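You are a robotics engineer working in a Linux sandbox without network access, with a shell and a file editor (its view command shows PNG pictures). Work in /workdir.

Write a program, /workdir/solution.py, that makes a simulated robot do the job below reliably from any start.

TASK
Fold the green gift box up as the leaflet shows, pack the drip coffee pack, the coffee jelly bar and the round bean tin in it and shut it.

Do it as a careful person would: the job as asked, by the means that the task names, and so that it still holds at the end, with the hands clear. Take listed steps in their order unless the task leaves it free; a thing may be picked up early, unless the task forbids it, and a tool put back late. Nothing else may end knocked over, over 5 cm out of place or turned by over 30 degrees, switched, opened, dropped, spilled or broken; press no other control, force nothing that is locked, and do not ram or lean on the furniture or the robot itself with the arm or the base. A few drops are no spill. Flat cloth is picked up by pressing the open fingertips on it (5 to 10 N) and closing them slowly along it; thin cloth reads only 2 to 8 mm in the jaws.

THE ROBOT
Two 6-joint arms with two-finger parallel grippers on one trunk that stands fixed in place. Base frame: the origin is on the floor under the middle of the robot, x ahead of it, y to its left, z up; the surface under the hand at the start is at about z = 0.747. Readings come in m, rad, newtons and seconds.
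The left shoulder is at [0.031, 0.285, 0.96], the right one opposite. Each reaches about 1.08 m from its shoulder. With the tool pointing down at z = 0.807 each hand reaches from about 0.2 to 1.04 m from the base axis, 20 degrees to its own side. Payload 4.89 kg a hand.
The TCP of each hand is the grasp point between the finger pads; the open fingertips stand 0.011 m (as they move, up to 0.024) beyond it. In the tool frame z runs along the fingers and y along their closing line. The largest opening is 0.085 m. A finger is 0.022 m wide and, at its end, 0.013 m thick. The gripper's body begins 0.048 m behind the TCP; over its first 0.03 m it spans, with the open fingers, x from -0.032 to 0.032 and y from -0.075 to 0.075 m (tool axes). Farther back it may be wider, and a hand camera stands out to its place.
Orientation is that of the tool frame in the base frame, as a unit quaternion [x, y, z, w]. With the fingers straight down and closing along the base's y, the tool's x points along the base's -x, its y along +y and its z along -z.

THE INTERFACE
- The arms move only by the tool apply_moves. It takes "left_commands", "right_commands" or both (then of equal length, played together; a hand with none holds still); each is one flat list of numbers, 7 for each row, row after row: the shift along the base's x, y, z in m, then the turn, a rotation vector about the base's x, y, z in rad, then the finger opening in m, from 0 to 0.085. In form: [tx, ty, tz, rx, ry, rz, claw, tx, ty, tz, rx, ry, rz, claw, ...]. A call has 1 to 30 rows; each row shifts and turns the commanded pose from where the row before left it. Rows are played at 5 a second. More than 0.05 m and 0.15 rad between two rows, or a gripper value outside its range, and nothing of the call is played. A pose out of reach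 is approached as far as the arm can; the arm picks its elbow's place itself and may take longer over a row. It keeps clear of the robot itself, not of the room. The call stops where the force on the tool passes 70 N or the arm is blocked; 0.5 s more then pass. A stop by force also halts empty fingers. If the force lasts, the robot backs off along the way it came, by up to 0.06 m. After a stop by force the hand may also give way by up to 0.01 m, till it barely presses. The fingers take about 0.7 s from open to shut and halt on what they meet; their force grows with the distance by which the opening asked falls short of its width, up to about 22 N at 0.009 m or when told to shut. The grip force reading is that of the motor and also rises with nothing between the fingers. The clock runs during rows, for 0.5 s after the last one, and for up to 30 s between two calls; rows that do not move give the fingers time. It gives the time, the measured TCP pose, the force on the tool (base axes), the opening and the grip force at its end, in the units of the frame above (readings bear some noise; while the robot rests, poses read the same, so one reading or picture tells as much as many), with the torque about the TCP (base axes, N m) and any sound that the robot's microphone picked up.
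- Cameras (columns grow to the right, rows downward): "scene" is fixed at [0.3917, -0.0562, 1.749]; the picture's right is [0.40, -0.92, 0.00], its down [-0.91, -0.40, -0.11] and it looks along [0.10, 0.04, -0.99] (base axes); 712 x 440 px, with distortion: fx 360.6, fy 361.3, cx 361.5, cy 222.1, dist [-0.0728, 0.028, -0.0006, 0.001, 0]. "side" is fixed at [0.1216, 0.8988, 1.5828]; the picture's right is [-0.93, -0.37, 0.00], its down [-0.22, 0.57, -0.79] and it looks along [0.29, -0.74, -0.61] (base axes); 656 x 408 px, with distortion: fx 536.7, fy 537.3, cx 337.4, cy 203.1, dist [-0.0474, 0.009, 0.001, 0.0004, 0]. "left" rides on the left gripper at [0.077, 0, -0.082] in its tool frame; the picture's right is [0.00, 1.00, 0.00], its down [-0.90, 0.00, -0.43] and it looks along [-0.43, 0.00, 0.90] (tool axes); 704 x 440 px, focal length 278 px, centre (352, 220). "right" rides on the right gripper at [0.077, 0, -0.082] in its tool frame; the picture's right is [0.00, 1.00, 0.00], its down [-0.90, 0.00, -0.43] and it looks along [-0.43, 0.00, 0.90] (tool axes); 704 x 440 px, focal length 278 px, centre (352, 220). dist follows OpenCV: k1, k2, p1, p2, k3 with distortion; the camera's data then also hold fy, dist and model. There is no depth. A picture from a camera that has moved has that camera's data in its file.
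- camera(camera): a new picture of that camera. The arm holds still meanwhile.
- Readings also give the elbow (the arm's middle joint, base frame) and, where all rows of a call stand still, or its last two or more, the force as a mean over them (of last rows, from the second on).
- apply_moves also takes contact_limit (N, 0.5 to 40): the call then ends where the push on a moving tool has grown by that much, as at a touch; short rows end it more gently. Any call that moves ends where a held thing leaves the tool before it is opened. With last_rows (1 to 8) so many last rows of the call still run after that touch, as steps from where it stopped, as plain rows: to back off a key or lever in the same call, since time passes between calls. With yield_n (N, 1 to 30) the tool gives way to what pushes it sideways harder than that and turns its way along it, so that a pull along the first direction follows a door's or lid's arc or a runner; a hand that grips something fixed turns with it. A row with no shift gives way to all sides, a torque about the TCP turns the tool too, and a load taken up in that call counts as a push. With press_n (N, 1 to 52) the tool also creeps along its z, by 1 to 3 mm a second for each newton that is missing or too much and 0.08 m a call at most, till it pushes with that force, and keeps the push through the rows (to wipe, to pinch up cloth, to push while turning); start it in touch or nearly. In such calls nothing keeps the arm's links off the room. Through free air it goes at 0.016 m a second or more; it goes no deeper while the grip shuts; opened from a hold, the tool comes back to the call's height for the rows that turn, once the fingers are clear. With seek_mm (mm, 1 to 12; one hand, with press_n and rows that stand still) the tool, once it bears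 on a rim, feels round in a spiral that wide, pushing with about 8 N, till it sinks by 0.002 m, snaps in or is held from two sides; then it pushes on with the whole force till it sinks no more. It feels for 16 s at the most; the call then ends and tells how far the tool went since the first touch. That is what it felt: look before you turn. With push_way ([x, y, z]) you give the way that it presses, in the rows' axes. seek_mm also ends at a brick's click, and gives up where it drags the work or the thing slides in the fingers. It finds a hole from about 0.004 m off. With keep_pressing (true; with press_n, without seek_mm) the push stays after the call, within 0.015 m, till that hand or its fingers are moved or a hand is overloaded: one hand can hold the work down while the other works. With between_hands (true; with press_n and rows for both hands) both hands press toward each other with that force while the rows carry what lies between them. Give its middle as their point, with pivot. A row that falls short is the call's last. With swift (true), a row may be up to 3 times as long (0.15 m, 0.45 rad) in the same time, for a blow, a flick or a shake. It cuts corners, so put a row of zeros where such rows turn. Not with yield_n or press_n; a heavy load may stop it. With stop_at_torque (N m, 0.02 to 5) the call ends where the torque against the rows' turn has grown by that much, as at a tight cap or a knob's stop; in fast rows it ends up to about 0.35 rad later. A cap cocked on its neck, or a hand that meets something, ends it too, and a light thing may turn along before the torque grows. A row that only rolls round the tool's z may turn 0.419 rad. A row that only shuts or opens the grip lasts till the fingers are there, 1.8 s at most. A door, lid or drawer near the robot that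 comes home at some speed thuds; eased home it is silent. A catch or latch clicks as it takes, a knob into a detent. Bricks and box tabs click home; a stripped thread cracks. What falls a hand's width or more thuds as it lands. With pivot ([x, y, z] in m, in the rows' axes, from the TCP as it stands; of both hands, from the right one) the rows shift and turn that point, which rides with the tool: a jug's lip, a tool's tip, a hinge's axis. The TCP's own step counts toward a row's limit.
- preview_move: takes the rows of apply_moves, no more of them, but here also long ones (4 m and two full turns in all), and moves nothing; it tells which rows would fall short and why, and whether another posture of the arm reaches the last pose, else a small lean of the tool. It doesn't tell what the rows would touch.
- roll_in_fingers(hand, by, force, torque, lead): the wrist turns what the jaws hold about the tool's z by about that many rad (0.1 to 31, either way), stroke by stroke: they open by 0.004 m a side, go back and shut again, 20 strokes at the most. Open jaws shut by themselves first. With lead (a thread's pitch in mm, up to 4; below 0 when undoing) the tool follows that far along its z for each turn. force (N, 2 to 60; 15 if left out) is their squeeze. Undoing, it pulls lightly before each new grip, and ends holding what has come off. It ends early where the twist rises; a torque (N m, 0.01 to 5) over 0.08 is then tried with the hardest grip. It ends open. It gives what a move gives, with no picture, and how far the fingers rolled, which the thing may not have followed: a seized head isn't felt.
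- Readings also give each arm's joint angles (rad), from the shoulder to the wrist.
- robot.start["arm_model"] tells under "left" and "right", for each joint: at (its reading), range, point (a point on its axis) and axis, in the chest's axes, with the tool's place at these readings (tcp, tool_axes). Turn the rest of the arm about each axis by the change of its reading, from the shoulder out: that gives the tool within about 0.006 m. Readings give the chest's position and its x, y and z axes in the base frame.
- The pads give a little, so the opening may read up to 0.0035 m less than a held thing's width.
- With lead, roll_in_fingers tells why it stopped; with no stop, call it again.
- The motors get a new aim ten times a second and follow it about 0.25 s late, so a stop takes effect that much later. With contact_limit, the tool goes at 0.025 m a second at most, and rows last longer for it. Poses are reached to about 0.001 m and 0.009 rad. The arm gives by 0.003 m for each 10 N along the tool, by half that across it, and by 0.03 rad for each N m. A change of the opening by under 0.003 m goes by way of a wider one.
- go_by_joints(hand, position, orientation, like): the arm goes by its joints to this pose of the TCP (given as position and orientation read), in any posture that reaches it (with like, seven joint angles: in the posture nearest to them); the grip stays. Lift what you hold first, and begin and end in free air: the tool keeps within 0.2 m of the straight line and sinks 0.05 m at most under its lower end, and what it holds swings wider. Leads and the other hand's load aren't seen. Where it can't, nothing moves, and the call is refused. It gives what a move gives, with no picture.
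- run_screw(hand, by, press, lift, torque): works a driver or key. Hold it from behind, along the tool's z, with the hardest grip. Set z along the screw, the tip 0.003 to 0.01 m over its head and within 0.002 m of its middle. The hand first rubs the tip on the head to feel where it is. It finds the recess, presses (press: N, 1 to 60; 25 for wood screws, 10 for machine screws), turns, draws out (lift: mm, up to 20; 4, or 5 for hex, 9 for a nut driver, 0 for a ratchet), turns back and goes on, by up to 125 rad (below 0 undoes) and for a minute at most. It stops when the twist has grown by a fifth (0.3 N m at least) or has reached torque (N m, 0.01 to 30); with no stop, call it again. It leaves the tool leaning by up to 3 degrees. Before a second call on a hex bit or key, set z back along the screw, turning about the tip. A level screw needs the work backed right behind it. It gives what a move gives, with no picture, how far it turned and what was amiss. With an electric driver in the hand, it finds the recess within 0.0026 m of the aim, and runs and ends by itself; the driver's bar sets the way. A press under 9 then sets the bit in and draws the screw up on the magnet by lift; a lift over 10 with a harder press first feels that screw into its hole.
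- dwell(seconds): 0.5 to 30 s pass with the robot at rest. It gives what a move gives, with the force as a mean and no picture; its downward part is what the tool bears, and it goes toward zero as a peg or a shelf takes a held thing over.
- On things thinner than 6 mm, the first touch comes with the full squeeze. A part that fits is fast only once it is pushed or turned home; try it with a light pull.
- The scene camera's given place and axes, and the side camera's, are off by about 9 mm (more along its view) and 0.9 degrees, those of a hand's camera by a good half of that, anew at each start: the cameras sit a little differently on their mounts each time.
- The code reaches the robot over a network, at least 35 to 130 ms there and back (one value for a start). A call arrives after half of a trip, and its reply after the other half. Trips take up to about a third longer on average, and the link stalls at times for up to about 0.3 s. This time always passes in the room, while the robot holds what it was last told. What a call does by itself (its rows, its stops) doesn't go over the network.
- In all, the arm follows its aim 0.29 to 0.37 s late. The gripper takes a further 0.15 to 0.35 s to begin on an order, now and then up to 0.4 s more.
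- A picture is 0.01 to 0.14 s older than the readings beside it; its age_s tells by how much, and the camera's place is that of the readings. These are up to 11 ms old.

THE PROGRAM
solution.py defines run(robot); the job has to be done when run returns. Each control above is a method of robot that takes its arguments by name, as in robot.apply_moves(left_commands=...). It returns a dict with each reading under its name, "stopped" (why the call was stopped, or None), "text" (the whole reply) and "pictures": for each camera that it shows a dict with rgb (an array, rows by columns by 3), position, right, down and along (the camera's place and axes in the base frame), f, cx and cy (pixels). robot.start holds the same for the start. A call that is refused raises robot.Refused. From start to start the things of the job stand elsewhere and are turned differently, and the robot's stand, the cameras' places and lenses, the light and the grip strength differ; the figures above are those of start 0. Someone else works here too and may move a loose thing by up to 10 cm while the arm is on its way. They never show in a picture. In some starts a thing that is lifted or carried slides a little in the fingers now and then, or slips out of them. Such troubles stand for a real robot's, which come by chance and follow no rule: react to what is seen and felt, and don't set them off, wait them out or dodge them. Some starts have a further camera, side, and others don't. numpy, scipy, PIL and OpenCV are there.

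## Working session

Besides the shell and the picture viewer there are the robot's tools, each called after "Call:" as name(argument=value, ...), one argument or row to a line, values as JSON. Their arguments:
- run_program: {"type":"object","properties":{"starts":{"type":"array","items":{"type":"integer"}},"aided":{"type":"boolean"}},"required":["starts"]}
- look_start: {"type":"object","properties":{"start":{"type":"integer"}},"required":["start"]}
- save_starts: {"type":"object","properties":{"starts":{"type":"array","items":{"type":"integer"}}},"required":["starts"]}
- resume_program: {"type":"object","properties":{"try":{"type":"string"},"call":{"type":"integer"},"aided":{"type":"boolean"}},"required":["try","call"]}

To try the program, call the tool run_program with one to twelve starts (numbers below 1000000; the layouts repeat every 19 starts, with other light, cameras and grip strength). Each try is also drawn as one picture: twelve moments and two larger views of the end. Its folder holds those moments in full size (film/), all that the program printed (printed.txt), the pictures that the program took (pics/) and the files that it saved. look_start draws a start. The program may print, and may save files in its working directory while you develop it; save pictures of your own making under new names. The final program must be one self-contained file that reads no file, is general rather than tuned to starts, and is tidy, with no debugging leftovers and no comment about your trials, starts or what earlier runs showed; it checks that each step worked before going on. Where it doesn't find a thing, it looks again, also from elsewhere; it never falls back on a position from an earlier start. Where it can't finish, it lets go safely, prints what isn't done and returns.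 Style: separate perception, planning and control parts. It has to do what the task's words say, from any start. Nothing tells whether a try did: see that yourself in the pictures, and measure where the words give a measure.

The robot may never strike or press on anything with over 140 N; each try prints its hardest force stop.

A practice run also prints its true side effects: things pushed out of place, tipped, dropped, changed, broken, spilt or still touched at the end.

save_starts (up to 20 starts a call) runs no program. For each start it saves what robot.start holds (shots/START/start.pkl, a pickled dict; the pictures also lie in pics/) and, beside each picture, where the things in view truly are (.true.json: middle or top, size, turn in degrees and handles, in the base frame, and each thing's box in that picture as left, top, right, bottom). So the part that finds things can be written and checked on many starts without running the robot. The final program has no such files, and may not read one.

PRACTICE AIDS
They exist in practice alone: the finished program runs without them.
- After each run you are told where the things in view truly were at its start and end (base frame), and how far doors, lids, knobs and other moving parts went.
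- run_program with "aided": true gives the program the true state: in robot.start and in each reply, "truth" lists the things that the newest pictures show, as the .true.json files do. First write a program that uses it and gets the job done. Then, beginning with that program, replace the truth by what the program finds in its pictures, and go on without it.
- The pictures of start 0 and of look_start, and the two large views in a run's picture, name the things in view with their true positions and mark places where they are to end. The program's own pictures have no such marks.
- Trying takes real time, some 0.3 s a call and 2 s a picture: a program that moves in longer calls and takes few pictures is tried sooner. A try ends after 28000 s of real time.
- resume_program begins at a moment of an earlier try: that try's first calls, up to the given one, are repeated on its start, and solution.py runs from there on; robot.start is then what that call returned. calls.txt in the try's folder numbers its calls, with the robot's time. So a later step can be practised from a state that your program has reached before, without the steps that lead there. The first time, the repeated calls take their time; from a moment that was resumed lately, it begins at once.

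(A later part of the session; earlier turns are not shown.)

```bash
cd /workdir; cat src/50_job.py
```

```text
# ======================================================================================
# The job
# ======================================================================================

PINCHED = 0.0008                        # an opening over this has card between the fingers
LID_PARTS = ("back", "lid", "tuck", "left wing", "right wing")


def strip_parts(hand):
    return tuple(f"{hand} {part}" for part in ("outer", "bridge", "inner"))


def distance(one, other):
    return float(np.hypot(one.x - other.x, one.y - other.y))


def check(condition, trouble):
    if not condition:
        raise Mishap(trouble)


class Job:
    """The steps of the job. Each checks its own result and raises Mishap if it is not there."""

    def __init__(self, robot):
        self.arms, self.eyes = Arms(robot), Eyes(robot)
        self.box = self.layout = None
        self.holder = None              # the hand that pinches the front wall
        self.carrier = None             # the hand that carries a good
        self.load = None                # that good, where it lay
        self.fallen = set()             # the kinds that may have tumbled, since carrying them went wrong
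        self.clicks_before = {}         # side -> the clicks heard before its wall was first rolled over

    def steps(self):
        """What each step is to do, its action, and the folds that it may change."""
        ears = {hand: (f"{hand} front ear", f"{hand} back ear", "back") for hand in HANDS}
        return [
            ("find the blank", self.survey, ()),
            ("move the goods out of the way", self.clear_table, ()),
            ("raise the front wall", self.raise_front, ("front",)),
            ("slide the blank into place", self.place_blank, ("front",)),
            ("fold the front and back walls", self.fold_walls, ("front", "back")),
            *[(f"fold the {hand} ears in", partial(self.fold_ears, hand), ears[hand]) for hand in ("right", "left")],
            *[(f"raise the {hand} wall", partial(self.raise_side, hand), strip_parts(hand)) for hand in HANDS],
            *[(f"roll the {hand} wall over", partial(self.roll_side, hand), strip_parts(hand)) for hand in HANDS],
            ("slide the box into place", self.place_box, ()),
            *[(f"pack the {kind.name}", partial(self.pack, kind), ()) for kind in GOODS],
            ("fold the lid's wings and tuck flap", self.fold_flaps, LID_PARTS),
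            ("shut the lid", self.shut_lid, LID_PARTS),
        ]

    def attempt(self, action, folds, tries=4):
        for tried in range(tries):
            try:
                if tried:
                    self.withdraw()
                if tried and self.layout is not None:
                    self.look(*folds)
                return action()
            except Mishap as mishap:
                print(f"Trouble: {mishap}.")
        raise Mishap("it failed at every try")

    # ---- Looking, and getting about

    def park(self, *hands):
        self.arms.move({hand: lookout(self.box, hand) for hand in hands or HANDS})

    def free_hands(self):
        return [hand for hand in HANDS if self.arms.aim[hand].tip[2] > TABLE + 0.22 and hand != self.carrier]

    def expect(self, folds):
        self.box = self.box.changed(folds)

    def look(self, *unsure):
        """Finds the box anew; if the pictures do not settle it, from other places too. Returns the views."""
        views = []
        for elsewhere in (None, (0.16, -0.05, 0.33), (0.3, 0.05, 0.36)):
            if elsewhere and self.free_hands():
                self.arms.move({hand: lookout(self.box, hand, *elsewhere) for hand in self.free_hands()})
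            views = self.eyes.views() + views[:3]
            for view in views[:3]:
                view.keep_to(self.layout.backdrop)
            for far in (False, True):
                box, agreement, doubt = fit_box(views, self.box, unsure, far)
                if agreement > 0.55 and doubt < 0.002:
                    self.box = box
                    return views
        raise Mishap("the box was not seen as it should be")

    def close_in(self, plan):
        """Takes the hands to the poses that `plan` gives for the box, and follows the box if it has been moved."""
        for _ in range(4):
            known = self.box
            self.arms.move(plan(known))
            self.look()
            if distance(known, self.box) < 0.007 and abs(known.yaw - self.box.yaw) < 3:
                self.box = known
                return
            self.arms.move({hand: self.arms.aim[hand].shifted(0.08 * Z) for hand in plan(known)})
        raise Mishap("the box does not stay where it is")

    def withdraw(self):
        """Lets go of everything, a carried good where it came from, and takes both hands up and clear.
        A move that fails does not keep the next from being tried."""
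        arms = self.arms
        if self.carrier:
            self.fallen.add(self.load.kind)
        for hand in HANDS:
            if hand == self.carrier and arms.width(hand) > 0.01:
                with suppress(Mishap):
                    back = good_grip(self.load, hand, HIGH, arms.aim[hand].heading)
                    arms.go(hand, [arms.at_level(hand, back.tip[2]), back, back.shifted((LOW - HIGH) * Z)])
                    arms.shift(hand, -(LOW + 0.001) * Z, contact_limit=4)
            if arms.aim[hand].tip[2] < TABLE + 0.22:
                with suppress(Mishap):
                    if arms.width(hand) > PINCHED:
                        arms.grip(hand, min(WIDE, arms.width(hand) + 0.015))
                    arms.lift_off(hand, arms.aim[hand].rot.apply(-0.06 * Z))
                with suppress(Mishap):
                    arms.go(hand, within_reach(hand, arms.at_level(hand, max(TABLE + 0.25, arms.aim[hand].tip[2]))))
        self.holder = self.carrier = None
        if self.box is not None:
            self.park()

    def hold_front(self, hand, wall, **style):
        """Pinches the front wall and brings it to an angle; `style` goes to front_grip."""
        arms = self.arms
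        if self.holder != hand:
            self.let_front_go()
            angle, width = max(70, self.box.value("front")), 0.04 if self.box.value("front") > 70 else 0.06
            self.close_in(lambda box: {hand: [front_grip(box, hand, angle, 0, width, **{**style, "height": height})
                                              for height in (0.16, 0.1)]})
            arms.go(hand, front_grip(self.box, hand, angle, 0, width, **style), speed=0.1)
            arms.grip(hand, 0.0)
            self.holder = hand
        arms.go(hand, front_grip(self.box, hand, wall, **style), speed=0.1)
        self.check_hold()
        self.expect({"front": wall})
        self.look()

    def check_hold(self):
        check(self.arms.width(self.holder) > PINCHED, "the front wall is not between the fingers")

    def let_front_go(self):
        if self.holder is not None:
            hand, self.holder = self.holder, None
            self.arms.grip(hand, 0.04)
            self.arms.shift(hand, self.arms.aim[hand].rot.apply(-0.07 * Z))
            self.arms.shift(hand, 0.08 * Z)
            self.park(hand)

    # ---- The table

    def survey(self):
        """Finds the blank, and from views of it all round learns the cameras' errors and the free table."""
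        blank = find_blank(self.eyes.first_views()) if self.box is None else None
        for place in (Placed(0.6, 0.0), Placed(0.45, 0.15), Placed(0.7, -0.1)):
            if blank is None:
                self.arms.move({hand: lookout(place, hand, 0.3, height=0.33) for hand in HANDS})
                blank = find_blank(self.eyes.views())
        check(blank is not None, "the blank was not seen")
        self.box, middle, views = blank, Placed(*blank.point(0.05, 0, 0)[:2]), []
        for hand in HANDS:
            for heading in (65, -65):
                self.arms.move({hand: lookout(middle, hand, 0.03, 0, 0.24, heading * SIDE[hand]),
                                OTHER[hand]: lookout(middle, OTHER[hand], 0.33, -0.03, 0.3)}, spin=42)
                views += self.eyes.views(hand, *([OTHER[hand]] if heading > 0 else []))
        self.park()
        views += self.eyes.views(*self.eyes.mounts)
        blank = self.eyes.calibrate(views)
        check(blank is not None, "the views of the blank do not agree")
        self.box, self.layout = blank, Layout(find_table(views, blank), blank)

    def find(self, *kinds):
        """The goods of these kinds, sought from ever other places until all are seen."""
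        found = {}
        for elsewhere in (None, (0.42, 0, 0.3), (0.3, 0.15, 0.3), (0.12, -0.1, 0.33)):
            if elsewhere:
                self.arms.move({hand: lookout(self.box, hand, *elsewhere) for hand in self.free_hands()})
            views = self.eyes.views()
            found = {kind: found.get(kind) or find_good(views, kind, self.layout.table, kind in self.fallen)
                     for kind in kinds}
            if all(found.values()):
                return list(found.values())
        raise Mishap("not seen: " + ", ".join(kind.name for kind, good in found.items() if good is None))

    def pick(self, good):
        """Picks a good up after a last look from close by, and returns the hand that has it."""
        arms, kind = self.arms, good.kind
        hand, height, heading = "left" if good.y > self.box.y else "right", 0.15, 0.0
        for _ in range(6):
            arms.go(hand, good_grip(good, hand, height, heading, WIDE))
            heading = arms.aim[hand].heading
            known, good = good, find_good(self.eyes.views(hand), kind, around(good, 0.16), kind in self.fallen)
            check(good is not None, f"the {kind.name} is not where it was")
            check(has_room(good, self.box, 0.07), f"the {kind.name} lies too near the box")
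            if height < 0.1 and distance(known, good) < 0.005:
                break
            if height < 0.1:
                arms.go(hand, good_grip(known, hand, 0.15, heading, WIDE))
            height = 0.05 if distance(known, good) < 0.03 and height > 0.1 else 0.15
        else:
            raise Mishap(f"the {kind.name} does not stay where it is")
        width = good.kind.width + 0.02
        arms.go(hand, good_grip(good, hand, 0.025, heading, width), rest=1)
        touched = arms.go(hand, good_grip(good, hand, 0, heading, width), contact_limit=6)
        check(not touched, f"the fingers met something beside the {kind.name}")
        arms.grip(hand, 0.0)
        self.check_grip(hand, good.kind)
        self.carrier, self.load = hand, good
        self.carry(good_grip(good, hand, LOW, heading))
        return hand

    def check_grip(self, hand, kind):
        check(abs(self.arms.width(hand) - kind.width) < 0.005, f"the {kind.name} is not in the fingers")

    def carry(self, path):
        self.arms.go(self.carrier, path, speed=0.18, carrying=True)
        self.check_grip(self.carrier, self.load.kind)

    def put_down(self, place, slack, level=0.0):
        """Lowers the carried good to a level above the table, opens by `slack` and rises. It may touch down
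        early if it has slid in the fingers, or if they meet another good."""
        arms, hand = self.arms, self.carrier
        arms.go(hand, good_grip(place, hand, level - 0.001), contact_limit=4, carrying=True)
        above = arms.measured(hand).tip[2] - good_grip(place, hand).tip[2]
        check(above < 0.035, f"the {place.kind.name} does not go down")
        self.carrier = None
        arms.grip(hand, place.kind.width + slack)
        arms.go(hand, good_grip(place, hand, 0.04, width=place.kind.width + slack), speed=0.1)
        arms.go(hand, good_grip(place, hand, 0.12, width=place.kind.width + slack))

    def clear_table(self):
        """Parks the goods that lie where the blank or the fingers will pass."""
        for _ in range(6):
            goods, zone = self.find(*GOODS), self.layout.keep_clear(self.box)
            in_the_way = [good for good in goods if (footprint(good, 0.005) & zone).any()]
            if not in_the_way:
                return
            good = max(in_the_way, key=lambda good: distance(good, self.box))
            place = self.layout.parking_place(good, [other for other in goods if other is not good], zone)
            check(place is not None, f"there is no room for the {good.kind.name}")
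            self.carry(good_grip(place, self.pick(good), LOW))
            self.put_down(place, 0.02)
            self.park()
            self.look()
        raise Mishap("the goods are still in the way")

    # ---- The front and the back wall

    def raise_front(self):
        """Lifts the flat wall by its edge, then pushes it up from below; the other hand holds the floor."""
        if self.box.value("front") > 40:
            return
        arms = self.arms
        hand = "left" if sin(self.box.yaw) < 0.1 else "right"
        other, v = OTHER[hand], LIFT_V * SIDE[hand] * (1 if cos(self.box.yaw) > 0 else -1)
        self.close_in(lambda box: {hand: edge_finger(box, v, -0.135, 0.08),
                                   other: floor_hold(box, other, v).shifted(0.08 * Z)})
        for _ in range(5):
            arms.hold_down(other, floor_hold(self.box, other, v), 13)
            if self.box.value("front") >= 13:
                break
            # A first small lift leaves the edge a little above the table, where the finger's face can carry it.
            top, rests_at = (0.02, 3) if self.box.value("front") < 2 else (0.042, 22)
            arms.go(hand, edge_finger(self.box, v, -FRONT_U - 0.005, 0.012))
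            arms.go(hand, edge_finger(self.box, v, -FRONT_U - 0.005, -0.004), speed=0.03, rest=1)
            arms.go(hand, edge_ramp(self.box, v, top), speed=0.03)
            arms.wait(4)
            arms.go(hand, edge_finger(self.box, v, -0.135, 0.06))
            arms.lift_off(other, 0.015 * Z)
            self.box = self.box.moved(0.007, 0).changed({"front": rests_at})
            self.look("front")
        else:
            raise Mishap("the front wall's edge did not come up")
        arms.go(hand, wall_push(self.box, v), speed=0.1)
        arms.wait(3)
        arms.shift(hand, self.box.way(-0.03, 0, 0.06))
        arms.lift_off(other)
        arms.move({side: arms.aim[side].shifted(0.1 * Z) for side in HANDS})
        self.park()
        self.expect({"front": 52})
        self.look("front")
        check(self.box.value("front") > 40, "the front wall did not stay up")

    def place_blank(self):
        """Slides and turns the blank by its front wall to where both hands can work on it."""
        goal = self.layout.folding_place(self.box)
        route = self.layout.route(self.box, goal)
        hand = "left" if np.mean([stop.point(-FLOOR_U, 0, 0)[1] for stop in route]) > goal.y else "right"
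        span = route[-1].yaw - route[0].yaw
        roll = min((-90, 90), key=lambda roll: abs(wrap(self.box.yaw - SIDE[hand] * roll) + span / 2))
        self.arms.go(OTHER[hand], lookout(goal, OTHER[hand], 0.33))
< truncated lines 295-312 >
...s, "right", "left"
        self.hold_front(hand, 90)
        if self.box.value("back") < 50:
            arms.go(other, lid_hold(self.box, other).shifted(0.13 * Z))
            arms.hold_down(other, lid_hold(self.box, other), 15)
            flip = floor_flip(self.box, hand)
            arms.go(hand, flip, speed=0.15)
            arms.wait(9)
            arms.go(hand, flip[:6:-1], speed=0.15)
            arms.lift_off(other)
            arms.shift(other, vec(0, 0.15, 0.12))
            self.park(other)
            arms.go(hand, flip[6::-1], speed=0.15)
            self.check_hold()
            self.expect({"back": 60})
            self.look("back")
        overfold = [front_grip(self.box, hand, wall) for wall in (90, 105, 120, 136.5)]
        arms.go(hand, overfold, speed=0.1)
        arms.wait(9)
        arms.go(hand, overfold[::-1], speed=0.1)
        self.let_front_go()
        self.expect({"front": 80})
        self.look("front", "back")
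        check(self.box.value("front") > 70 and self.box.value("back") > 48, "the walls did not stay up")

    # ---- The side walls

    def fold_ears(self, hand):
        arms, s = self.arms, SIDE[hand]
        self.hold_front(OTHER[hand], 80)
        ears = {wall: f"{hand} {wall} ear" for wall in ("front", "back")}
        arms.go(hand, self.box.hand((-0.05, s * 0.22, 0.2), DOWN))
        for wall, ear in ears.items():
            if self.box.value(ear) < 65:
                sweep, way = ear_sweep(self.box, hand, wall), self.box.way
                arms.go(hand, [sweep[0].shifted(way(0, s * 0.07, 0.09)), sweep[0].shifted(way(0, s * 0.045, 0.015)),
                               sweep[0]])
                arms.go(hand, sweep[1:], speed=0.1)
                arms.wait(7)
                arms.go(hand, [sweep[-2], sweep[-3], sweep[-3].shifted(way(0, s * 0.02, 0.005)),
                               sweep[-3].shifted(way(-0.02, s * 0.06, 0.07))])
                self.expect({ear: 80})
        arms.shift(hand, 0.08 * Z)
        self.park(hand)
        self.look(*ears.values(), "back")
        check(all(self.box.value(ear) >= 65 for ear in ears.values()), f"the {hand} ears did not stay in")

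    def raise_side(self, hand):
        """Tips the box a little to get a finger under the side strip, and folds that upright."""
        arms, other, s = self.arms, OTHER[hand], SIDE[hand]
        self.hold_front(other, 80)
        box, level = self.box, arms.aim[other]

        def arc(*stops):
            return [strip_finger(box, hand, *stop) for stop in stops]

        arms.go(hand, arc((0.2, 35), (0.16, 7)))
        arms.go(other, level.turned(turn(box.way(1, 0, 0), s * 8), box.point(0, -s * FLOOR_V, 0)), speed=0.1)
        arms.go(hand, arc((0.14, 8), (0.12, 10)), speed=0.1)
        arms.go(other, level, speed=0.1)
        # The finger keeps near the strip's free end until that is steeper than the hand, or it jams on a knuckle.
        rise = arc((0.11, 15), (0.107, 25), (0.104, 42), (0.09, 58), (0.07, 70), (0.054, 79), (0.047, 91, 38))
        arms.go(hand, rise, speed=0.1)
        arms.wait(5)
        arms.go(hand, rise[-2:1:-1] + arc((0.14, 20), (0.2, 35)))
        self.park(hand)
        self.expect({f"{hand} outer": 48})
        self.look(f"{hand} outer")
        check(self.box.value(f"{hand} outer") > 35, f"the {hand} wall did not stay up")

    def square_walls(self, hand):
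        """With the front wall pinched upright, draws the back wall upright by its ear and keeps both ears down."""
        arms, box = self.arms, self.box
        arms.go(hand, [box.hand((-0.02, SIDE[hand] * 0.17, 0.22), DOWN, 0.068),
                       *[ear_press(box, hand, u, z) for u, z in ((0, 0.2), (0.02, 0.1), (0.033, 0.078))]])
        arms.go(hand, ear_press(box, hand, 0.033, 0.069), speed=0.05)
        arms.press(hand, 4)
        for _ in range(3):
            arms.shift(hand, box.way(-0.012, 0, 0), speed=0.02, rest=3, press_n=5, push_way=[0, 0, -1])
        arms.press(hand, 12, keep=True, rest=8)
        pressed_to = arms.measured(hand).tip[2] - ear_press(box, hand, 0, EAR_TOP).tip[2]
        check(-0.006 < pressed_to < 0.003, f"the {hand} ears are not held down")
        self.expect({"back": 86})

    def roll_side(self, hand):
        """Rolls a side strip over the ears and presses its tabs home. The ears pass under it only while the front
        and the back wall stand upright, which the other hand sees to until one side is locked."""
        arms, other = self.arms, OTHER[hand]
        locked = self.box.value(f"{other} inner") > 70
        self.hold_front("left" if locked else hand, 89)
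        if not locked:
            self.square_walls(other)
            self.let_front_go()
        clicks, box = self.clicks_before.setdefault(hand, arms.clicks), self.box

        def path(*stops):
            return [roll_finger(box, hand, *stop) for stop in stops]

        arms.go(hand, path((0.24, 0.14), (0.21, 0.075)))
        arms.go(hand, path((0.18, 0.078), (0.145, 0.102), (0.11, 0.115), (0.085, 0.112), (0.065, 0.098), (0.055, 0.08),
                           (0.055, 0.06)), speed=0.08)
        arms.go(hand, path((0.058, 0.045, 0.036), (0.064, 0.03, 0.029)), speed=0.05)
        for stop in path((0.072, 0.018, 0.02), (0.080, 0.014, 0.012), (0.084, 0.014, 0.008), (0.0865, 0.014, 0.003)):
            arms.go(hand, stop, speed=0.03, rest=3)
        check(arms.width(hand) < 0.011, f"the {hand} inner wall did not come flat")
        arms.go(hand, path((0.074, 0.014, 0.03)), rest=2)
        arms.go(hand, path((0.074, 0.09, 0.03), (0.09, 0.11, 0.03)))
        arms.go(hand, rim_press(box, hand, 0.09), rest=2)
        arms.go(hand, rim_press(box, hand, 0.072), speed=0.05)
        for force in (8, 16, 25):
            if force == 8 or arms.clicks < clicks + 2:
                arms.press(hand, force)
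        arms.lift_off(hand)
        if not locked:
            arms.lift_off(other, 0.05 * Z)
            arms.shift(other, box.way(-0.03, SIDE[other] * 0.03, 0.06))
        self.let_front_go()
        self.park()
        self.expect(dict.fromkeys((*strip_parts(hand), f"{hand} front ear", f"{hand} back ear"), 90))
        check(arms.clicks >= clicks + 2, f"the {hand} tabs did not click home")
        self.look("back")

    def place_box(self):
        goal = self.layout.packing_place(self.box)
        if distance(self.box, goal) > 0.015 or abs(self.box.yaw) > 8:
            self.move_box(goal)

    def move_box(self, goal):
        """Slides the folded box by the top of its front wall, above any goods in it."""
        self.hold_front("left", 89, height=0.042)
        self.slide([goal])
        self.look()
        check(distance(self.box, goal) < 0.02, "the box did not arrive")

    # ---- Packing and shutting

    def pack(self, kind):
        """Sets a good down in the box where the fingers have room, and slides it toward its place."""
        hand, v, (start, end), nudges = "left", 0.0, SLOTS[kind], 0
        for _ in range(6):
            good = self.find_inside(kind, hand, v)
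            if good is None:
                self.park()
                good, = self.find(kind)
                if is_in_box(good, self.box):       # it lies on another good, which leaves the lid room enough
                    return
                hand, v = self.bring(good), start
            elif nudges < 3 and not is_in_place(good, self.box):
                nudge = self.topple if good.kind.is_tall else self.push
                nudge(good, hand)
                v, nudges = end, nudges + 1
            else:
                self.park(hand)
                return
        raise Mishap(f"the {kind.name} is not in the box")

    def find_inside(self, kind, hand, v):
        """The good of this kind in the box, or None. It takes two views to tell how a fallen one lies."""
        views, fallen = [], kind in self.fallen
        for place in (-0.05, 0.05) if fallen else (v,):
            self.arms.go(hand, over_box(self.box, place), rest=1)
            views += [view for view in self.look() if view.name == hand]
        good = find_good(views, kind, around(self.box, FLOOR_V), fallen, 0.12)
        return good if good is not None and is_in_box(good, self.box) else None

    def bring(self, good):
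        """Takes a good from the table into the box, and returns the hand that did it."""
        kind = good.kind
        if not has_room(good, self.box):
            self.move_box(away_from(good, self.box))
            good, = self.find(kind)
        hand = self.pick(good)
        self.carry(way_to_box(self.arms.aim[hand], hand, self.box, self.load.kind))
        self.look()
        slot = in_box(self.box, self.load.kind, SLOTS[kind][0])
        self.carry([good_grip(slot, hand, height) for height in (HIGH, 0.075)])
        self.put_down(slot, 0.005, BETWEEN if kind == TIN else 2 * HALF_CARD)
        return hand

    def push(self, good, hand):
        arms, kind, end = self.arms, good.kind, SLOTS[good.kind][1]
        pusher, behind = partial(good_pusher, self.box, kind), -0.004 * np.sign(end)
        start = self.box.local(good.centre)[1] + behind
        arms.go(hand, [pusher(start, 0.08), pusher(start, 0.015)], speed=0.15, rest=1)
        if arms.go(hand, pusher(start), contact_limit=5):
            arms.go(hand, pusher(start, HIGH))
            return
        arms.go(hand, [pusher(end), pusher(end), pusher(end + behind), pusher(end + behind, 0.02)], speed=0.04)
        arms.go(hand, pusher(end + behind, HIGH))

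    def topple(self, good, hand):
        """Lays a good flat that stands tall in the box, where a push would lean it on the wall."""
        arms, (top, shift) = self.arms, toppling(self.box, good)
        arms.go(hand, top.shifted(0.012 * Z))
        arms.go(hand, top.shifted(0.002 * Z), speed=0.05)
        arms.press(hand, 4)
        arms.shift(hand, shift, speed=0.04, press_n=4, push_way=[0, 0, -1])
        arms.lift_off(hand, HIGH * Z)

    def fold_flaps(self):
        if lid_angle(self.box) < 15:
            self.place_box()
        if self.box.value("tuck") < 45:
            self.fold_wings()
        else:
            self.clamp_lid()
        self.fold_tuck()

    def fold_wings(self):
        """Folds both wings in and leads them between the side walls, where they stay. Ends with the lid clamped."""
        arms = self.arms
        wings = {hand: self.box.value(f"{hand} wing") for hand in HANDS}
        wings = {hand: 93 if wing > FOLDED else wing for hand, wing in wings.items()}
        self.close_in(lambda box: {hand: way_to_wing(box, hand, wings[hand]) for hand in HANDS})
        box = self.box

        def both(stops, **how):
            arms.move({hand: [wing_fork(state, hand, wings[hand] if wing is None else wing, width)
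                              for state, wing, width in stops] for hand in HANDS}, **how)

        def leave(hand):
            fork = partial(wing_fork, with_lid(box, AJAR - 1), hand, 93, 0.03)
            arms.go(hand, fork(aside=0.001), rest=2)
            arms.go(hand, fork(aside=0.008), speed=0.05)
            arms.go(hand, [fork(0.04, 0.008), fork(0.055, 0.09)], speed=0.12)

        both([(box, None, 0.04)], speed=0.1)
        if lid_angle(box) > 15 and min(wings.values()) < FOLDED:
            both([(box, None, 0.0)], rest=3)
            both([(with_lid(box, shut), None, 0.0) for shut in np.linspace(lid_angle(box), 0, 6)], speed=0.08)
            box = with_lid(box, 0)
        both([(box, None, 0.005)], rest=3)
        inward = [wing for wing in (20, 40, 60, 80, 100, 94) if wing > min(wings.values())]
        both([(box, wing, 0.005) for wing in inward], speed=0.1, spin=34)
        both([(box, 94, 0.0)], rest=3)
        check(all(arms.width(hand) > PINCHED for hand in HANDS), "a wing is not between the fingers")
        if lid_angle(box) < 40:
            both([(with_lid(box, shut), 93, 0.0) for shut in np.linspace(lid_angle(box), 59, 7)[1:]], speed=0.08)
            arms.wait(8)
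            box = with_lid(box, 59)
        both([(with_lid(box, shut), 93, 0.0) for shut in np.linspace(lid_angle(box), AJAR - 1, 4)[1:]], speed=0.08)
        leave("left")
        self.box = with_lid(box, AJAR, **{"left wing": 87, "right wing": 93})
        self.look()
        self.box = with_lid(self.box, AJAR)
        self.clamp_lid()
        leave("right")
        self.expect({"right wing": 87})
        self.look("right wing")
        check(self.box.value("right wing") > FOLDED, "the right wing is outside its wall")

    def clamp_lid(self):
        """The left hand holds the lid still, leaving room for the tuck flap's swing."""
        arms, clamp = self.arms, partial(lid_clamp, self.box, "left")
        arms.go("left", [clamp(0.13), clamp(0.06)])
        arms.go("left", clamp(0), speed=0.06)
        arms.grip("left", WING_DEPTH - 0.008)
        self.check_clamp()

    def check_clamp(self):
        check(self.arms.width("left") > WING_DEPTH - 0.006, "the lid and its left wing are not between the fingers")

    def fold_tuck(self):
        """Folds the tuck flap far enough to set its crease. The finger stays on it when the lid is let go."""
        arms, box, start = self.arms, with_lid(self.box, AJAR), self.box.value("tuck")
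        arms.go("right", [tuck_finger(box, "right", start, gap=0.04).shifted(box.way(0, -0.13, 0.02)),
                          tuck_finger(box, "right", start, gap=0.03)])
        arms.go("right", [tuck_finger(box, "right", tuck, back=25 if tuck > 100 else 20)
                          for tuck in (start, 10, 30, 50, 70, 90, 110, 125, 135) if tuck >= start], speed=0.08)
        arms.wait(7)
        arms.go("right", [tuck_finger(box, "right", tuck, 0.037) for tuck in (115, 95)], speed=0.08)
        self.check_clamp()
        arms.grip("left", 0.072)
        arms.shift("left", arms.aim["left"].rot.apply(-0.12 * Z), speed=0.1)
        self.park("left")
        self.box = with_lid(box, 37, tuck=97)
        self.look()

    def shut_lid(self):
        """Swings the tuck flap's edge in behind the front wall and, without letting go, presses the lid down.
        Only a flap that is inside keeps the lid from springing up again."""
        arms, hand = self.arms, "right"
        path = lid_closing(self.box, hand)
        if hand in self.free_hands():
            astride = path[0].opened(WIDE)
            arms.go(hand, [astride.shifted(astride.rot.apply(-away * Z)) for away in (0.08, 0.03)])
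            arms.go(hand, astride, speed=0.05)
            arms.grip(hand, path[0].width)
        arms.go(hand, path, speed=0.04, spin=15)
        arms.wait(8)
        arms.shift(hand, 0.08 * Z)
        self.park()
        arms.wait(3)
        self.box = with_lid(self.box, 90, **dict.fromkeys(LID_PARTS[2:], 88))
        self.look("lid", "tuck", "left wing", "right wing")
        check(min(lid_angle(self.box), self.box.value("tuck")) > 77, "the lid is not shut with its tuck flap inside")
        check(all(self.box.value(f"{side} wing") > FOLDED for side in HANDS), "a wing is outside its wall")
```

```bash
cd /workdir; cat src/30_plan.py
```

```text
# ======================================================================================
# Planning: where things go, and the poses of the hands for each fold
# ======================================================================================

WIDE = 0.085
ARM_ROOT = vec(0.06, 0.42, 0.96)        # the left arm's first axis at shoulder height
ARM_REACH, WRIST = 0.90, 0.266          # from there to the wrist, and from the wrist to the fingertips
FINGERS = np.array([(x, side * y, -z) for x in (-0.011, 0.011) for side in (-1, 1)
                    for y, z in ((0.0065, 0), (0.013, 0.008), (0.013, 0.04))])
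UPRIGHT = 89.0                          # the back wall while the lid is worked
AJAR = 34.0                             # the lid while the tuck flap is folded: the wings are just inside the walls
FOLDED = 65.0                           # a flap that is folded further than this cannot be outside its wall


def leaning(hand, out=0.0, back=0.0, roll=0.0):
    """Fingers down, with the hand leaning to its own side and to -u. A roll of 90 has the camera outside."""
    return turn(V, -back) * turn(U, -SIDE[hand] * out) * turn(Z, -SIDE[hand] * roll) * DOWN


def standoff(rot, normal):
    """How far the shut fingertips stay from a panel's middle plane when they touch it on the side `normal`."""
    return float((rot.apply(FINGERS) @ -normal).max()) + HALF_CARD


def within_reach(hand, pose):
    """The pose, leaning toward the shoulder about its fingertips as far as the arm's length asks."""
    root = ARM_ROOT * vec(1, SIDE[hand], 1)
    for lean in range(0, 31, 2):
        trial = pose.turned(turn(np.cross(Z, root - pose.tip), lean), pose.tip)
        if np.linalg.norm(trial.tip - trial.rot.apply(Z) * WRIST - root) < ARM_REACH:
            break
    return trial


def lookout(place, hand, aside=0.24, ahead=0.0, height=0.27, heading=0.0):
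    """A hand clear of the work, with its camera on it."""
    frame = Placed(place.x, place.y)
    return within_reach(hand, frame.hand((ahead, SIDE[hand] * aside, height), turn(Z, heading) * DOWN, WIDE))


# ---- Room on the table

class Layout:
    """The free table top, and where the box and the goods should go on it."""

    def __init__(self, table, blank):
        self.table = table
        band = table[:, np.abs(GRID_Y[0] - blank.y) < 0.25].mean(axis=1)
        self.near = float(GRID_X[np.argmax(band > 0.5), 0])
        self.backdrop = (cv2.dilate(table.astype(np.uint8), disc(0.02)) > 0) | (GRID_X < self.near + 0.05)
        self.blocked = cv2.dilate((~table & (GRID_X > self.near + 0.06)).astype(np.uint8), disc(0.03)) > 0

    def room_for(self, box, wishes):
        """The box, shifted to lie on the free table and near the wished-for places (place, weight)."""
        half = int(0.3 / CELL)
        shape = stencil(box, half)
        trouble = np.pad(self.blocked + 0.1 * (GRID_X < self.near - 0.03), half).astype(np.float32)
        cost = cv2.matchTemplate(trouble, shape, cv2.TM_CCORR) * CELL ** 2 * 10
        for place, weight in wishes:
            cost += weight * ((GRID_X - place.x) ** 2 + (GRID_Y - place.y) ** 2)
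        cell = np.unravel_index(np.argmin(cost), cost.shape)
        return replace(box, x=float(GRID_X[cell]), y=float(GRID_Y[cell]))

    def folding_place(self, box):
        """Square to the robot, near the table's edge, where both hands reach round the open blank."""
        wish = Placed(float(np.clip(0.56, self.near + 0.07, self.near + 0.11)), 0.07)
        return self.room_for(replace(box, yaw=0.0), [(wish, 1.0)])

    def packing_place(self, box):
        """Between the hands, and far enough from the robot's body for them to lean toward it."""
        return replace(box, x=max(box.x, 0.6), y=float(np.clip(box.y, 0.03, 0.11)), yaw=0.0)

    def route(self, box, goal):
        """The places through which the blank slides and turns to a goal."""
        span, stops = wrap(goal.yaw - box.yaw), [box]
        count = int(abs(span) / 12) + 1
        for step in range(count):
            stop = replace(box, yaw=box.yaw + span * step / count)
            stops.append(self.room_for(stop, [(goal, 1.0), (stops[-1], 0.5 if step else 2.0)]))
        return stops + [replace(goal, yaw=box.yaw + span)]

    def keep_clear(self, blank):
        """The cells that the blank and the fingers will pass over."""
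        goal = self.folding_place(blank)
        zone = np.any([footprint(stop, 0.03) for stop in self.route(blank, goal)], axis=0)
        return zone | ((np.abs(GRID_X - goal.x) < 0.11) & (np.abs(GRID_Y - goal.y) < 0.285))

    def parking_place(self, good, others, zone):
        """The nearest free place for a good outside the zone, with its length along x."""
        taken = np.any([cv2.dilate(zone.astype(np.uint8), disc(0.06)) > 0,
                        cv2.dilate(self.blocked.astype(np.uint8), disc(0.05)) > 0,
                        *[footprint(other, 0.075) for other in others]], axis=0)
        free = ~taken & (GRID_X > max(self.near + 0.07, 0.38)) & (np.hypot(GRID_X, GRID_Y) < 0.97)
        cost = np.where(free, np.hypot(GRID_X - good.x, GRID_Y - good.y), np.inf)
        cell = np.unravel_index(np.argmin(cost), cost.shape)
        return replace(good, x=float(GRID_X[cell]), y=float(GRID_Y[cell]), yaw=0.0) if free.any() else None


# ---- The front and the back wall

LIFT_V = 0.035                          # beside the notch in the front wall's edge


def floor_hold(box, hand, v):
    """A fingertip on the floor, in line with the other hand's push on the front wall and leaning away from it."""
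    away = unit(box.way(0.6, 0, 0) + SIDE[hand] * V)
    rot = turn(np.cross(Z, away), 32) * DOWN
    return Pose(box.point(0.032, v, HALF_CARD + standoff(rot, Z)), rot)


def edge_finger(box, v, u, z, back=0.0):
    """The shut fingers in front of the front wall, with their leading edge at (u, z)."""
    rot = turn(V, -back) * DOWN
    return box.hand(vec(u, v, z) + rot.apply(0.011 * U), rot)


def edge_ramp(box, v, top):
    """Pushes against the flat wall's edge and rises with it. The finger gains on the edge's arc all the way, so
    the blank slides a little under the holding hand and the push that carries the edge up never slackens."""
    length = FRONT_U - FLOOR_U
    gains = {-0.004: 0.0045, 0.004: 0.007, 0.012: 0.008, 0.02: 0.009, 0.031: 0.0105, 0.042: 0.011}
    return [edge_finger(box, v, gain - FLOOR_U - np.sqrt(length ** 2 - z ** 2), z)
            for z, gain in gains.items() if z <= top]


def wall_push(box, v):
    """From under the lifted edge until the front wall is past upright."""
    arc = ((0.075, 4, 0), (0.064, 4, 0), (0.057, 12, 3), (0.057, 25, 7), (0.057, 38, 11), (0.055, 52, 15),
           (0.048, 68, 15), (0.045, 85, 15), (0.045, 100, 15))
    return [edge_finger(box, v, -FLOOR_U - radius * cos(angle), radius * sin(angle), back)
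            for radius, angle, back in arc]


def front_grip(box, hand, wall, floor=0.0, width=0.0, height=0.03, out=30, roll=-90):
    """The fingers astride the front wall, which is folded by `wall` on a floor tipped up by `floor`."""
    radius = 2 * FLOOR_U + 0.002 * min(1, floor / 30)
    crease = vec(FLOOR_U - radius * cos(floor), SIDE[hand] * 0.035, radius * sin(floor) + HALF_CARD)
    tilt = floor + wall - 90
    return box.hand(crease + turn(V, tilt).apply(Z) * height, leaning(hand, out, -tilt, roll), width)


def carried(pose, start, stop):
    """The pose of a hand that holds a thing, once the thing has gone from one place to another."""
    return pose.turned(turn(Z, stop.yaw - start.yaw), start.centre).shifted(stop.centre - start.centre)


def lid_hold(box, hand):
    rot = leaning(hand, 45, -12, -90)
    return box.hand((0.215, SIDE[hand] * 0.055, 0.0095), rot)


def floor_flip(box, hand):
    """Carries the floor over the back crease. The hand stays nearly upright, the front wall giving way."""
    return [front_grip(box, hand, 90 - floor + np.clip(floor - 100, 0, 20), floor)
            for floor in (0, 10, 20, 30, 45, 60, 75, 90, 105, 120, 130, 136)]


# ---- The ears and the side walls

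def ear_sweep(box, hand, wall):
    """A finger that sweeps one wall's ear from flat to well past its fold. The back ear is met with the hand
    rolled, to stay clear of the lid's wing."""
    s, end = SIDE[hand], 1 if wall == "back" else -1
    if wall == "front":
        stages = [(angle, 15, 0, 0, 0.024) for angle in (-25, 0, 22, 45, 67, 90, 112, 135)]
    else:
        stages = [(-15, 43, 0, 90, 0.04), (0, 40, 0, 90, 0.034), (22, 40, 5, 75, 0.026), (45, 38, 12, 50, 0.022),
                  (67, 32, 20, 25, 0.022), (90, 25, 25, 5, 0.022), (112, 18, 25, 0, 0.022), (135, 15, 25, 0, 0.022)]
    fold = box.value(wall)
    upward, inward = vec(end * cos(fold), 0, sin(fold)), vec(-end * sin(fold), 0, cos(fold))
    poses = []
    for angle, out, back, roll, height in stages:
        rot = leaning(hand, out, back, roll)
        along, behind = s * V * cos(angle) + inward * sin(angle), s * V * sin(angle) - inward * cos(angle)
        point = vec(end * FLOOR_U, s * EAR_V, HALF_CARD) + upward * height + along * 0.036
        poses.append(box.hand(point + behind * standoff(rot, behind), rot))
    return poses


def strip_finger(box, hand, radius, angle, out=45):
    """A finger under a side strip, on an arc about its crease."""
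    rot = leaning(hand, out, 0, -90)
    touch = vec(0, SIDE[hand] * (FLOOR_V + radius * cos(angle)), radius * sin(angle))
    return box.hand(touch - rot.apply(0.011 * U), rot)


def ear_press(box, hand, u, z):
    """The open fingers over the top edges of the two ears of one side."""
    return box.hand((u, SIDE[hand] * 0.093, z), leaning(hand, 12, 0, 90), 0.068)


def roll_finger(box, hand, v, z, width=0.042):
    """The open hand that rolls a side strip over the ears, by the place of its inner finger."""
    return box.hand((-0.006, SIDE[hand] * v, z), leaning(hand, 0, 8), width, finger=-SIDE[hand] * V)


def rim_press(box, hand, z):
    return box.hand((0, SIDE[hand] * 0.088, z), leaning(hand, 15, 12))


# ---- The goods

# Each good's v where it is set down, which leaves the hand room between the walls, and where it is to end.
SLOTS = {DRIP: (0.011, 0.051), JELLY: (-0.022, -0.059), TIN: (-0.009, -0.009)}
LOW, HIGH = 0.05, 0.11                  # how high a good is carried over the table, and over the box
BETWEEN = 0.014                         # the tin is let go at this level, with the fingers just over its neighbours


def good_grip(good, hand, height=0.0, heading=0.0, width=0.0):
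    """The fingers across a good, `height` over the grasp; of the headings that fit, the one nearest `heading`."""
    kind = good.kind
    yaw = heading if kind.is_round else heading + wrap(good.yaw - heading, 180)
    depth = 0.01 if kind.is_round else 0.015
    pose = Placed(good.x, good.y, yaw).hand((0, 0, kind.height - depth + height), DOWN, kind.width)
    return within_reach(hand, pose).opened(width)


def in_box(box, kind, v):
    return Good(*box.point(0, v, 0)[:2], box.yaw, kind)


def way_to_box(grip, hand, box, kind):
    """From the pose `grip`, carries a good low round the open lid to the side of the box, and lifts it there."""
    s, aside = SIDE[hand], 0.22
    beside = in_box(box.moved(-0.02, 0), kind, s * aside)
    return [grip.shifted(box.way(0, s * max(0, aside - s * box.local(grip.tip)[1]), 0)),
            *[good_grip(beside, hand, height) for height in (LOW, HIGH)]]


def has_room(good, box, radius=0.08):
    """Whether the open hand can come down on a good without meeting what stands up of the box."""
    return not (around(good, radius) & footprint(box, 0, taller_than=0.02)).any()


def away_from(good, box):
    """The box, slid sideways until the hand has room to spare round the good."""
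    step = -0.01 * np.sign(box.local(good.centre)[1] or 1)
    while not has_room(good, box, 0.095):
        box = box.moved(0, step)
    return box


def is_in_box(good, box):
    u, v, _ = box.local(good.centre)
    return abs(u) < FLOOR_U and abs(v) < FLOOR_V


def is_in_place(good, box):
    """Whether a good in the box is low, square and far enough toward its end to leave room for the tin."""
    end = SLOTS[good.kind][1]
    short = np.sign(end) * (end - box.local(good.centre)[1])
    return good.kind == TIN or (not good.kind.is_tall and short < 0.004 and abs(wrap(good.yaw - box.yaw, 180)) < 6)


def over_box(box, v):
    """The hand's camera right over the front wall, where it sees all of the floor."""
    return box.hand((0.02, v, 0.165), DOWN)


def good_pusher(box, kind, v, above=0.0):
    """The flat back of a fingertip against a good at v, on the side away from the good's end of the box."""
    behind = -np.sign(SLOTS[kind][1]) * (kind.width / 2 + 0.0113)
    return box.hand((0, v + behind, kind.height - 0.007 + above), DOWN)


def toppling(box, good):
    """A fingertip's place on top of a tall good, and the shift that tips it toward where there is room."""
    u, v, _ = box.local(good.centre)
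    way = np.sign(SLOTS[good.kind][1])
    if way * v + good.kind.width / 2 + good.kind.height > FLOOR_V - 0.008:
        way = -way
    return box.hand((u, v, good.kind.height + 2 * HALF_CARD), DOWN), box.way(0, way * 0.03, 0)


# ---- The lid

def lid_angle(box):
    """How many degrees past upright the lid is."""
    return box.value("back") + box.value("lid") - 90


def with_lid(box, shut, **folds):
    """The box with its lid `shut` degrees past upright."""
    return box.changed({"back": UPRIGHT, "lid": shut + 90 - UPRIGHT, **folds})


def wing_fork(box, hand, wing, width, away=0.0, aside=0.0):
    """The fingers astride a wing from the lid's far end; `away` draws the hand back and `aside` outward."""
    s = SIDE[hand]
    rot, shift = box.changed({f"{hand} wing": wing}).frames()[f"{hand} wing"]
    fingers = facing(vec(-cos(5), -s * sin(5), 0), s * V)
    middle = rot @ vec(0.199 + away, s * 0.1155, 0) + shift
    return box.hand(middle + s * aside * V, Rotation.from_matrix(rot) * fingers, width)


def way_to_wing(box, hand, wing):
    """From beside the box to just beyond a wing's far end, with the fingers open."""
    return [box.hand((0, SIDE[hand] * 0.22, 0.25), DOWN, 0.04),
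            *[wing_fork(box, hand, wing, 0.04, 0.05, aside) for aside in (0.06, 0)]]


def lid_clamp(box, hand, away):
    """From the side, one finger on the lid and one under its folded wing; `away` draws the hand back."""
    s = SIDE[hand]
    rot, shift = box.frames()["lid"]
    fingers = Rotation.from_matrix(rot) * facing(vec(-1, -s, 0), vec(-1, s, 0))
    middle = rot @ vec(LID_U + 0.061, s * 0.065, WING_DEPTH / 2 - HALF_CARD) + shift
    return box.hand(middle - fingers.apply(away * Z), fingers, WING_DEPTH).opened(WIDE)


def tuck_finger(box, hand, tuck, radius=0.04, back=20, gap=0.0):
    """The front finger of the open hand on the outside of the tuck flap."""
    rot = leaning(hand, 10, back, 90)
    flap, shift = box.changed({"tuck": tuck}).frames()["tuck"]
    outside, closing = -flap[:, 2], rot.apply(V)
    corner = min(0, -np.sign(closing @ U) * 0.0065 * closing @ outside) - 0.011 * abs(rot.apply(U) @ outside)
    point = flap @ vec(TUCK_U + radius, SIDE[hand] * 0.01, 0) + shift + outside * (HALF_CARD + gap - corner)
    return box.hand(point, rot, 0.05, finger=-U)


def lid_corner(box, hand, tuck):
    """One fingertip on the lid and one on the tuck flap: the opening sets the flap's angle."""
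    frames = box.changed({"tuck": tuck}).frames()
    on_tuck, on_lid = (frames[name][0] @ vec(TUCK_U + u, 0, -HALF_CARD) + frames[name][1]
                       for name, u in (("tuck", 0.036), ("lid", -0.036)))
    fingers = np.cross(V, on_lid - on_tuck)
    return box.hand((on_tuck + on_lid) / 2, facing(fingers, SIDE[hand] * V), float(np.linalg.norm(on_lid - on_tuck)))


def lid_press(box, hand, back):
    """The open hand with its rear fingertip on the lid, and the other one in front of the tuck flap."""
    rot, shift = box.frames()["lid"]
    return box.hand(rot @ vec(TUCK_U - 0.036, 0, -HALF_CARD) + shift, leaning(hand, 0, back, 90), 0.0445, finger=U)


def lid_closing(box, hand):
    """The hand's way from the lid's present angle until it is shut."""
    stops = [(lid_corner, *stop) for stop in ((40, 107), (46, 116), (52, 121), (58, 119), (64, 113), (68, 106))]
    stops += [(lid_press, *stop) for stop in ((72, 18), (78, 5), (84, -3), (89, -3))]
    return [pose(with_lid(box, shut), hand, angle) for pose, shut, angle in stops if shut > min(lid_angle(box) - 6, 80)]
```

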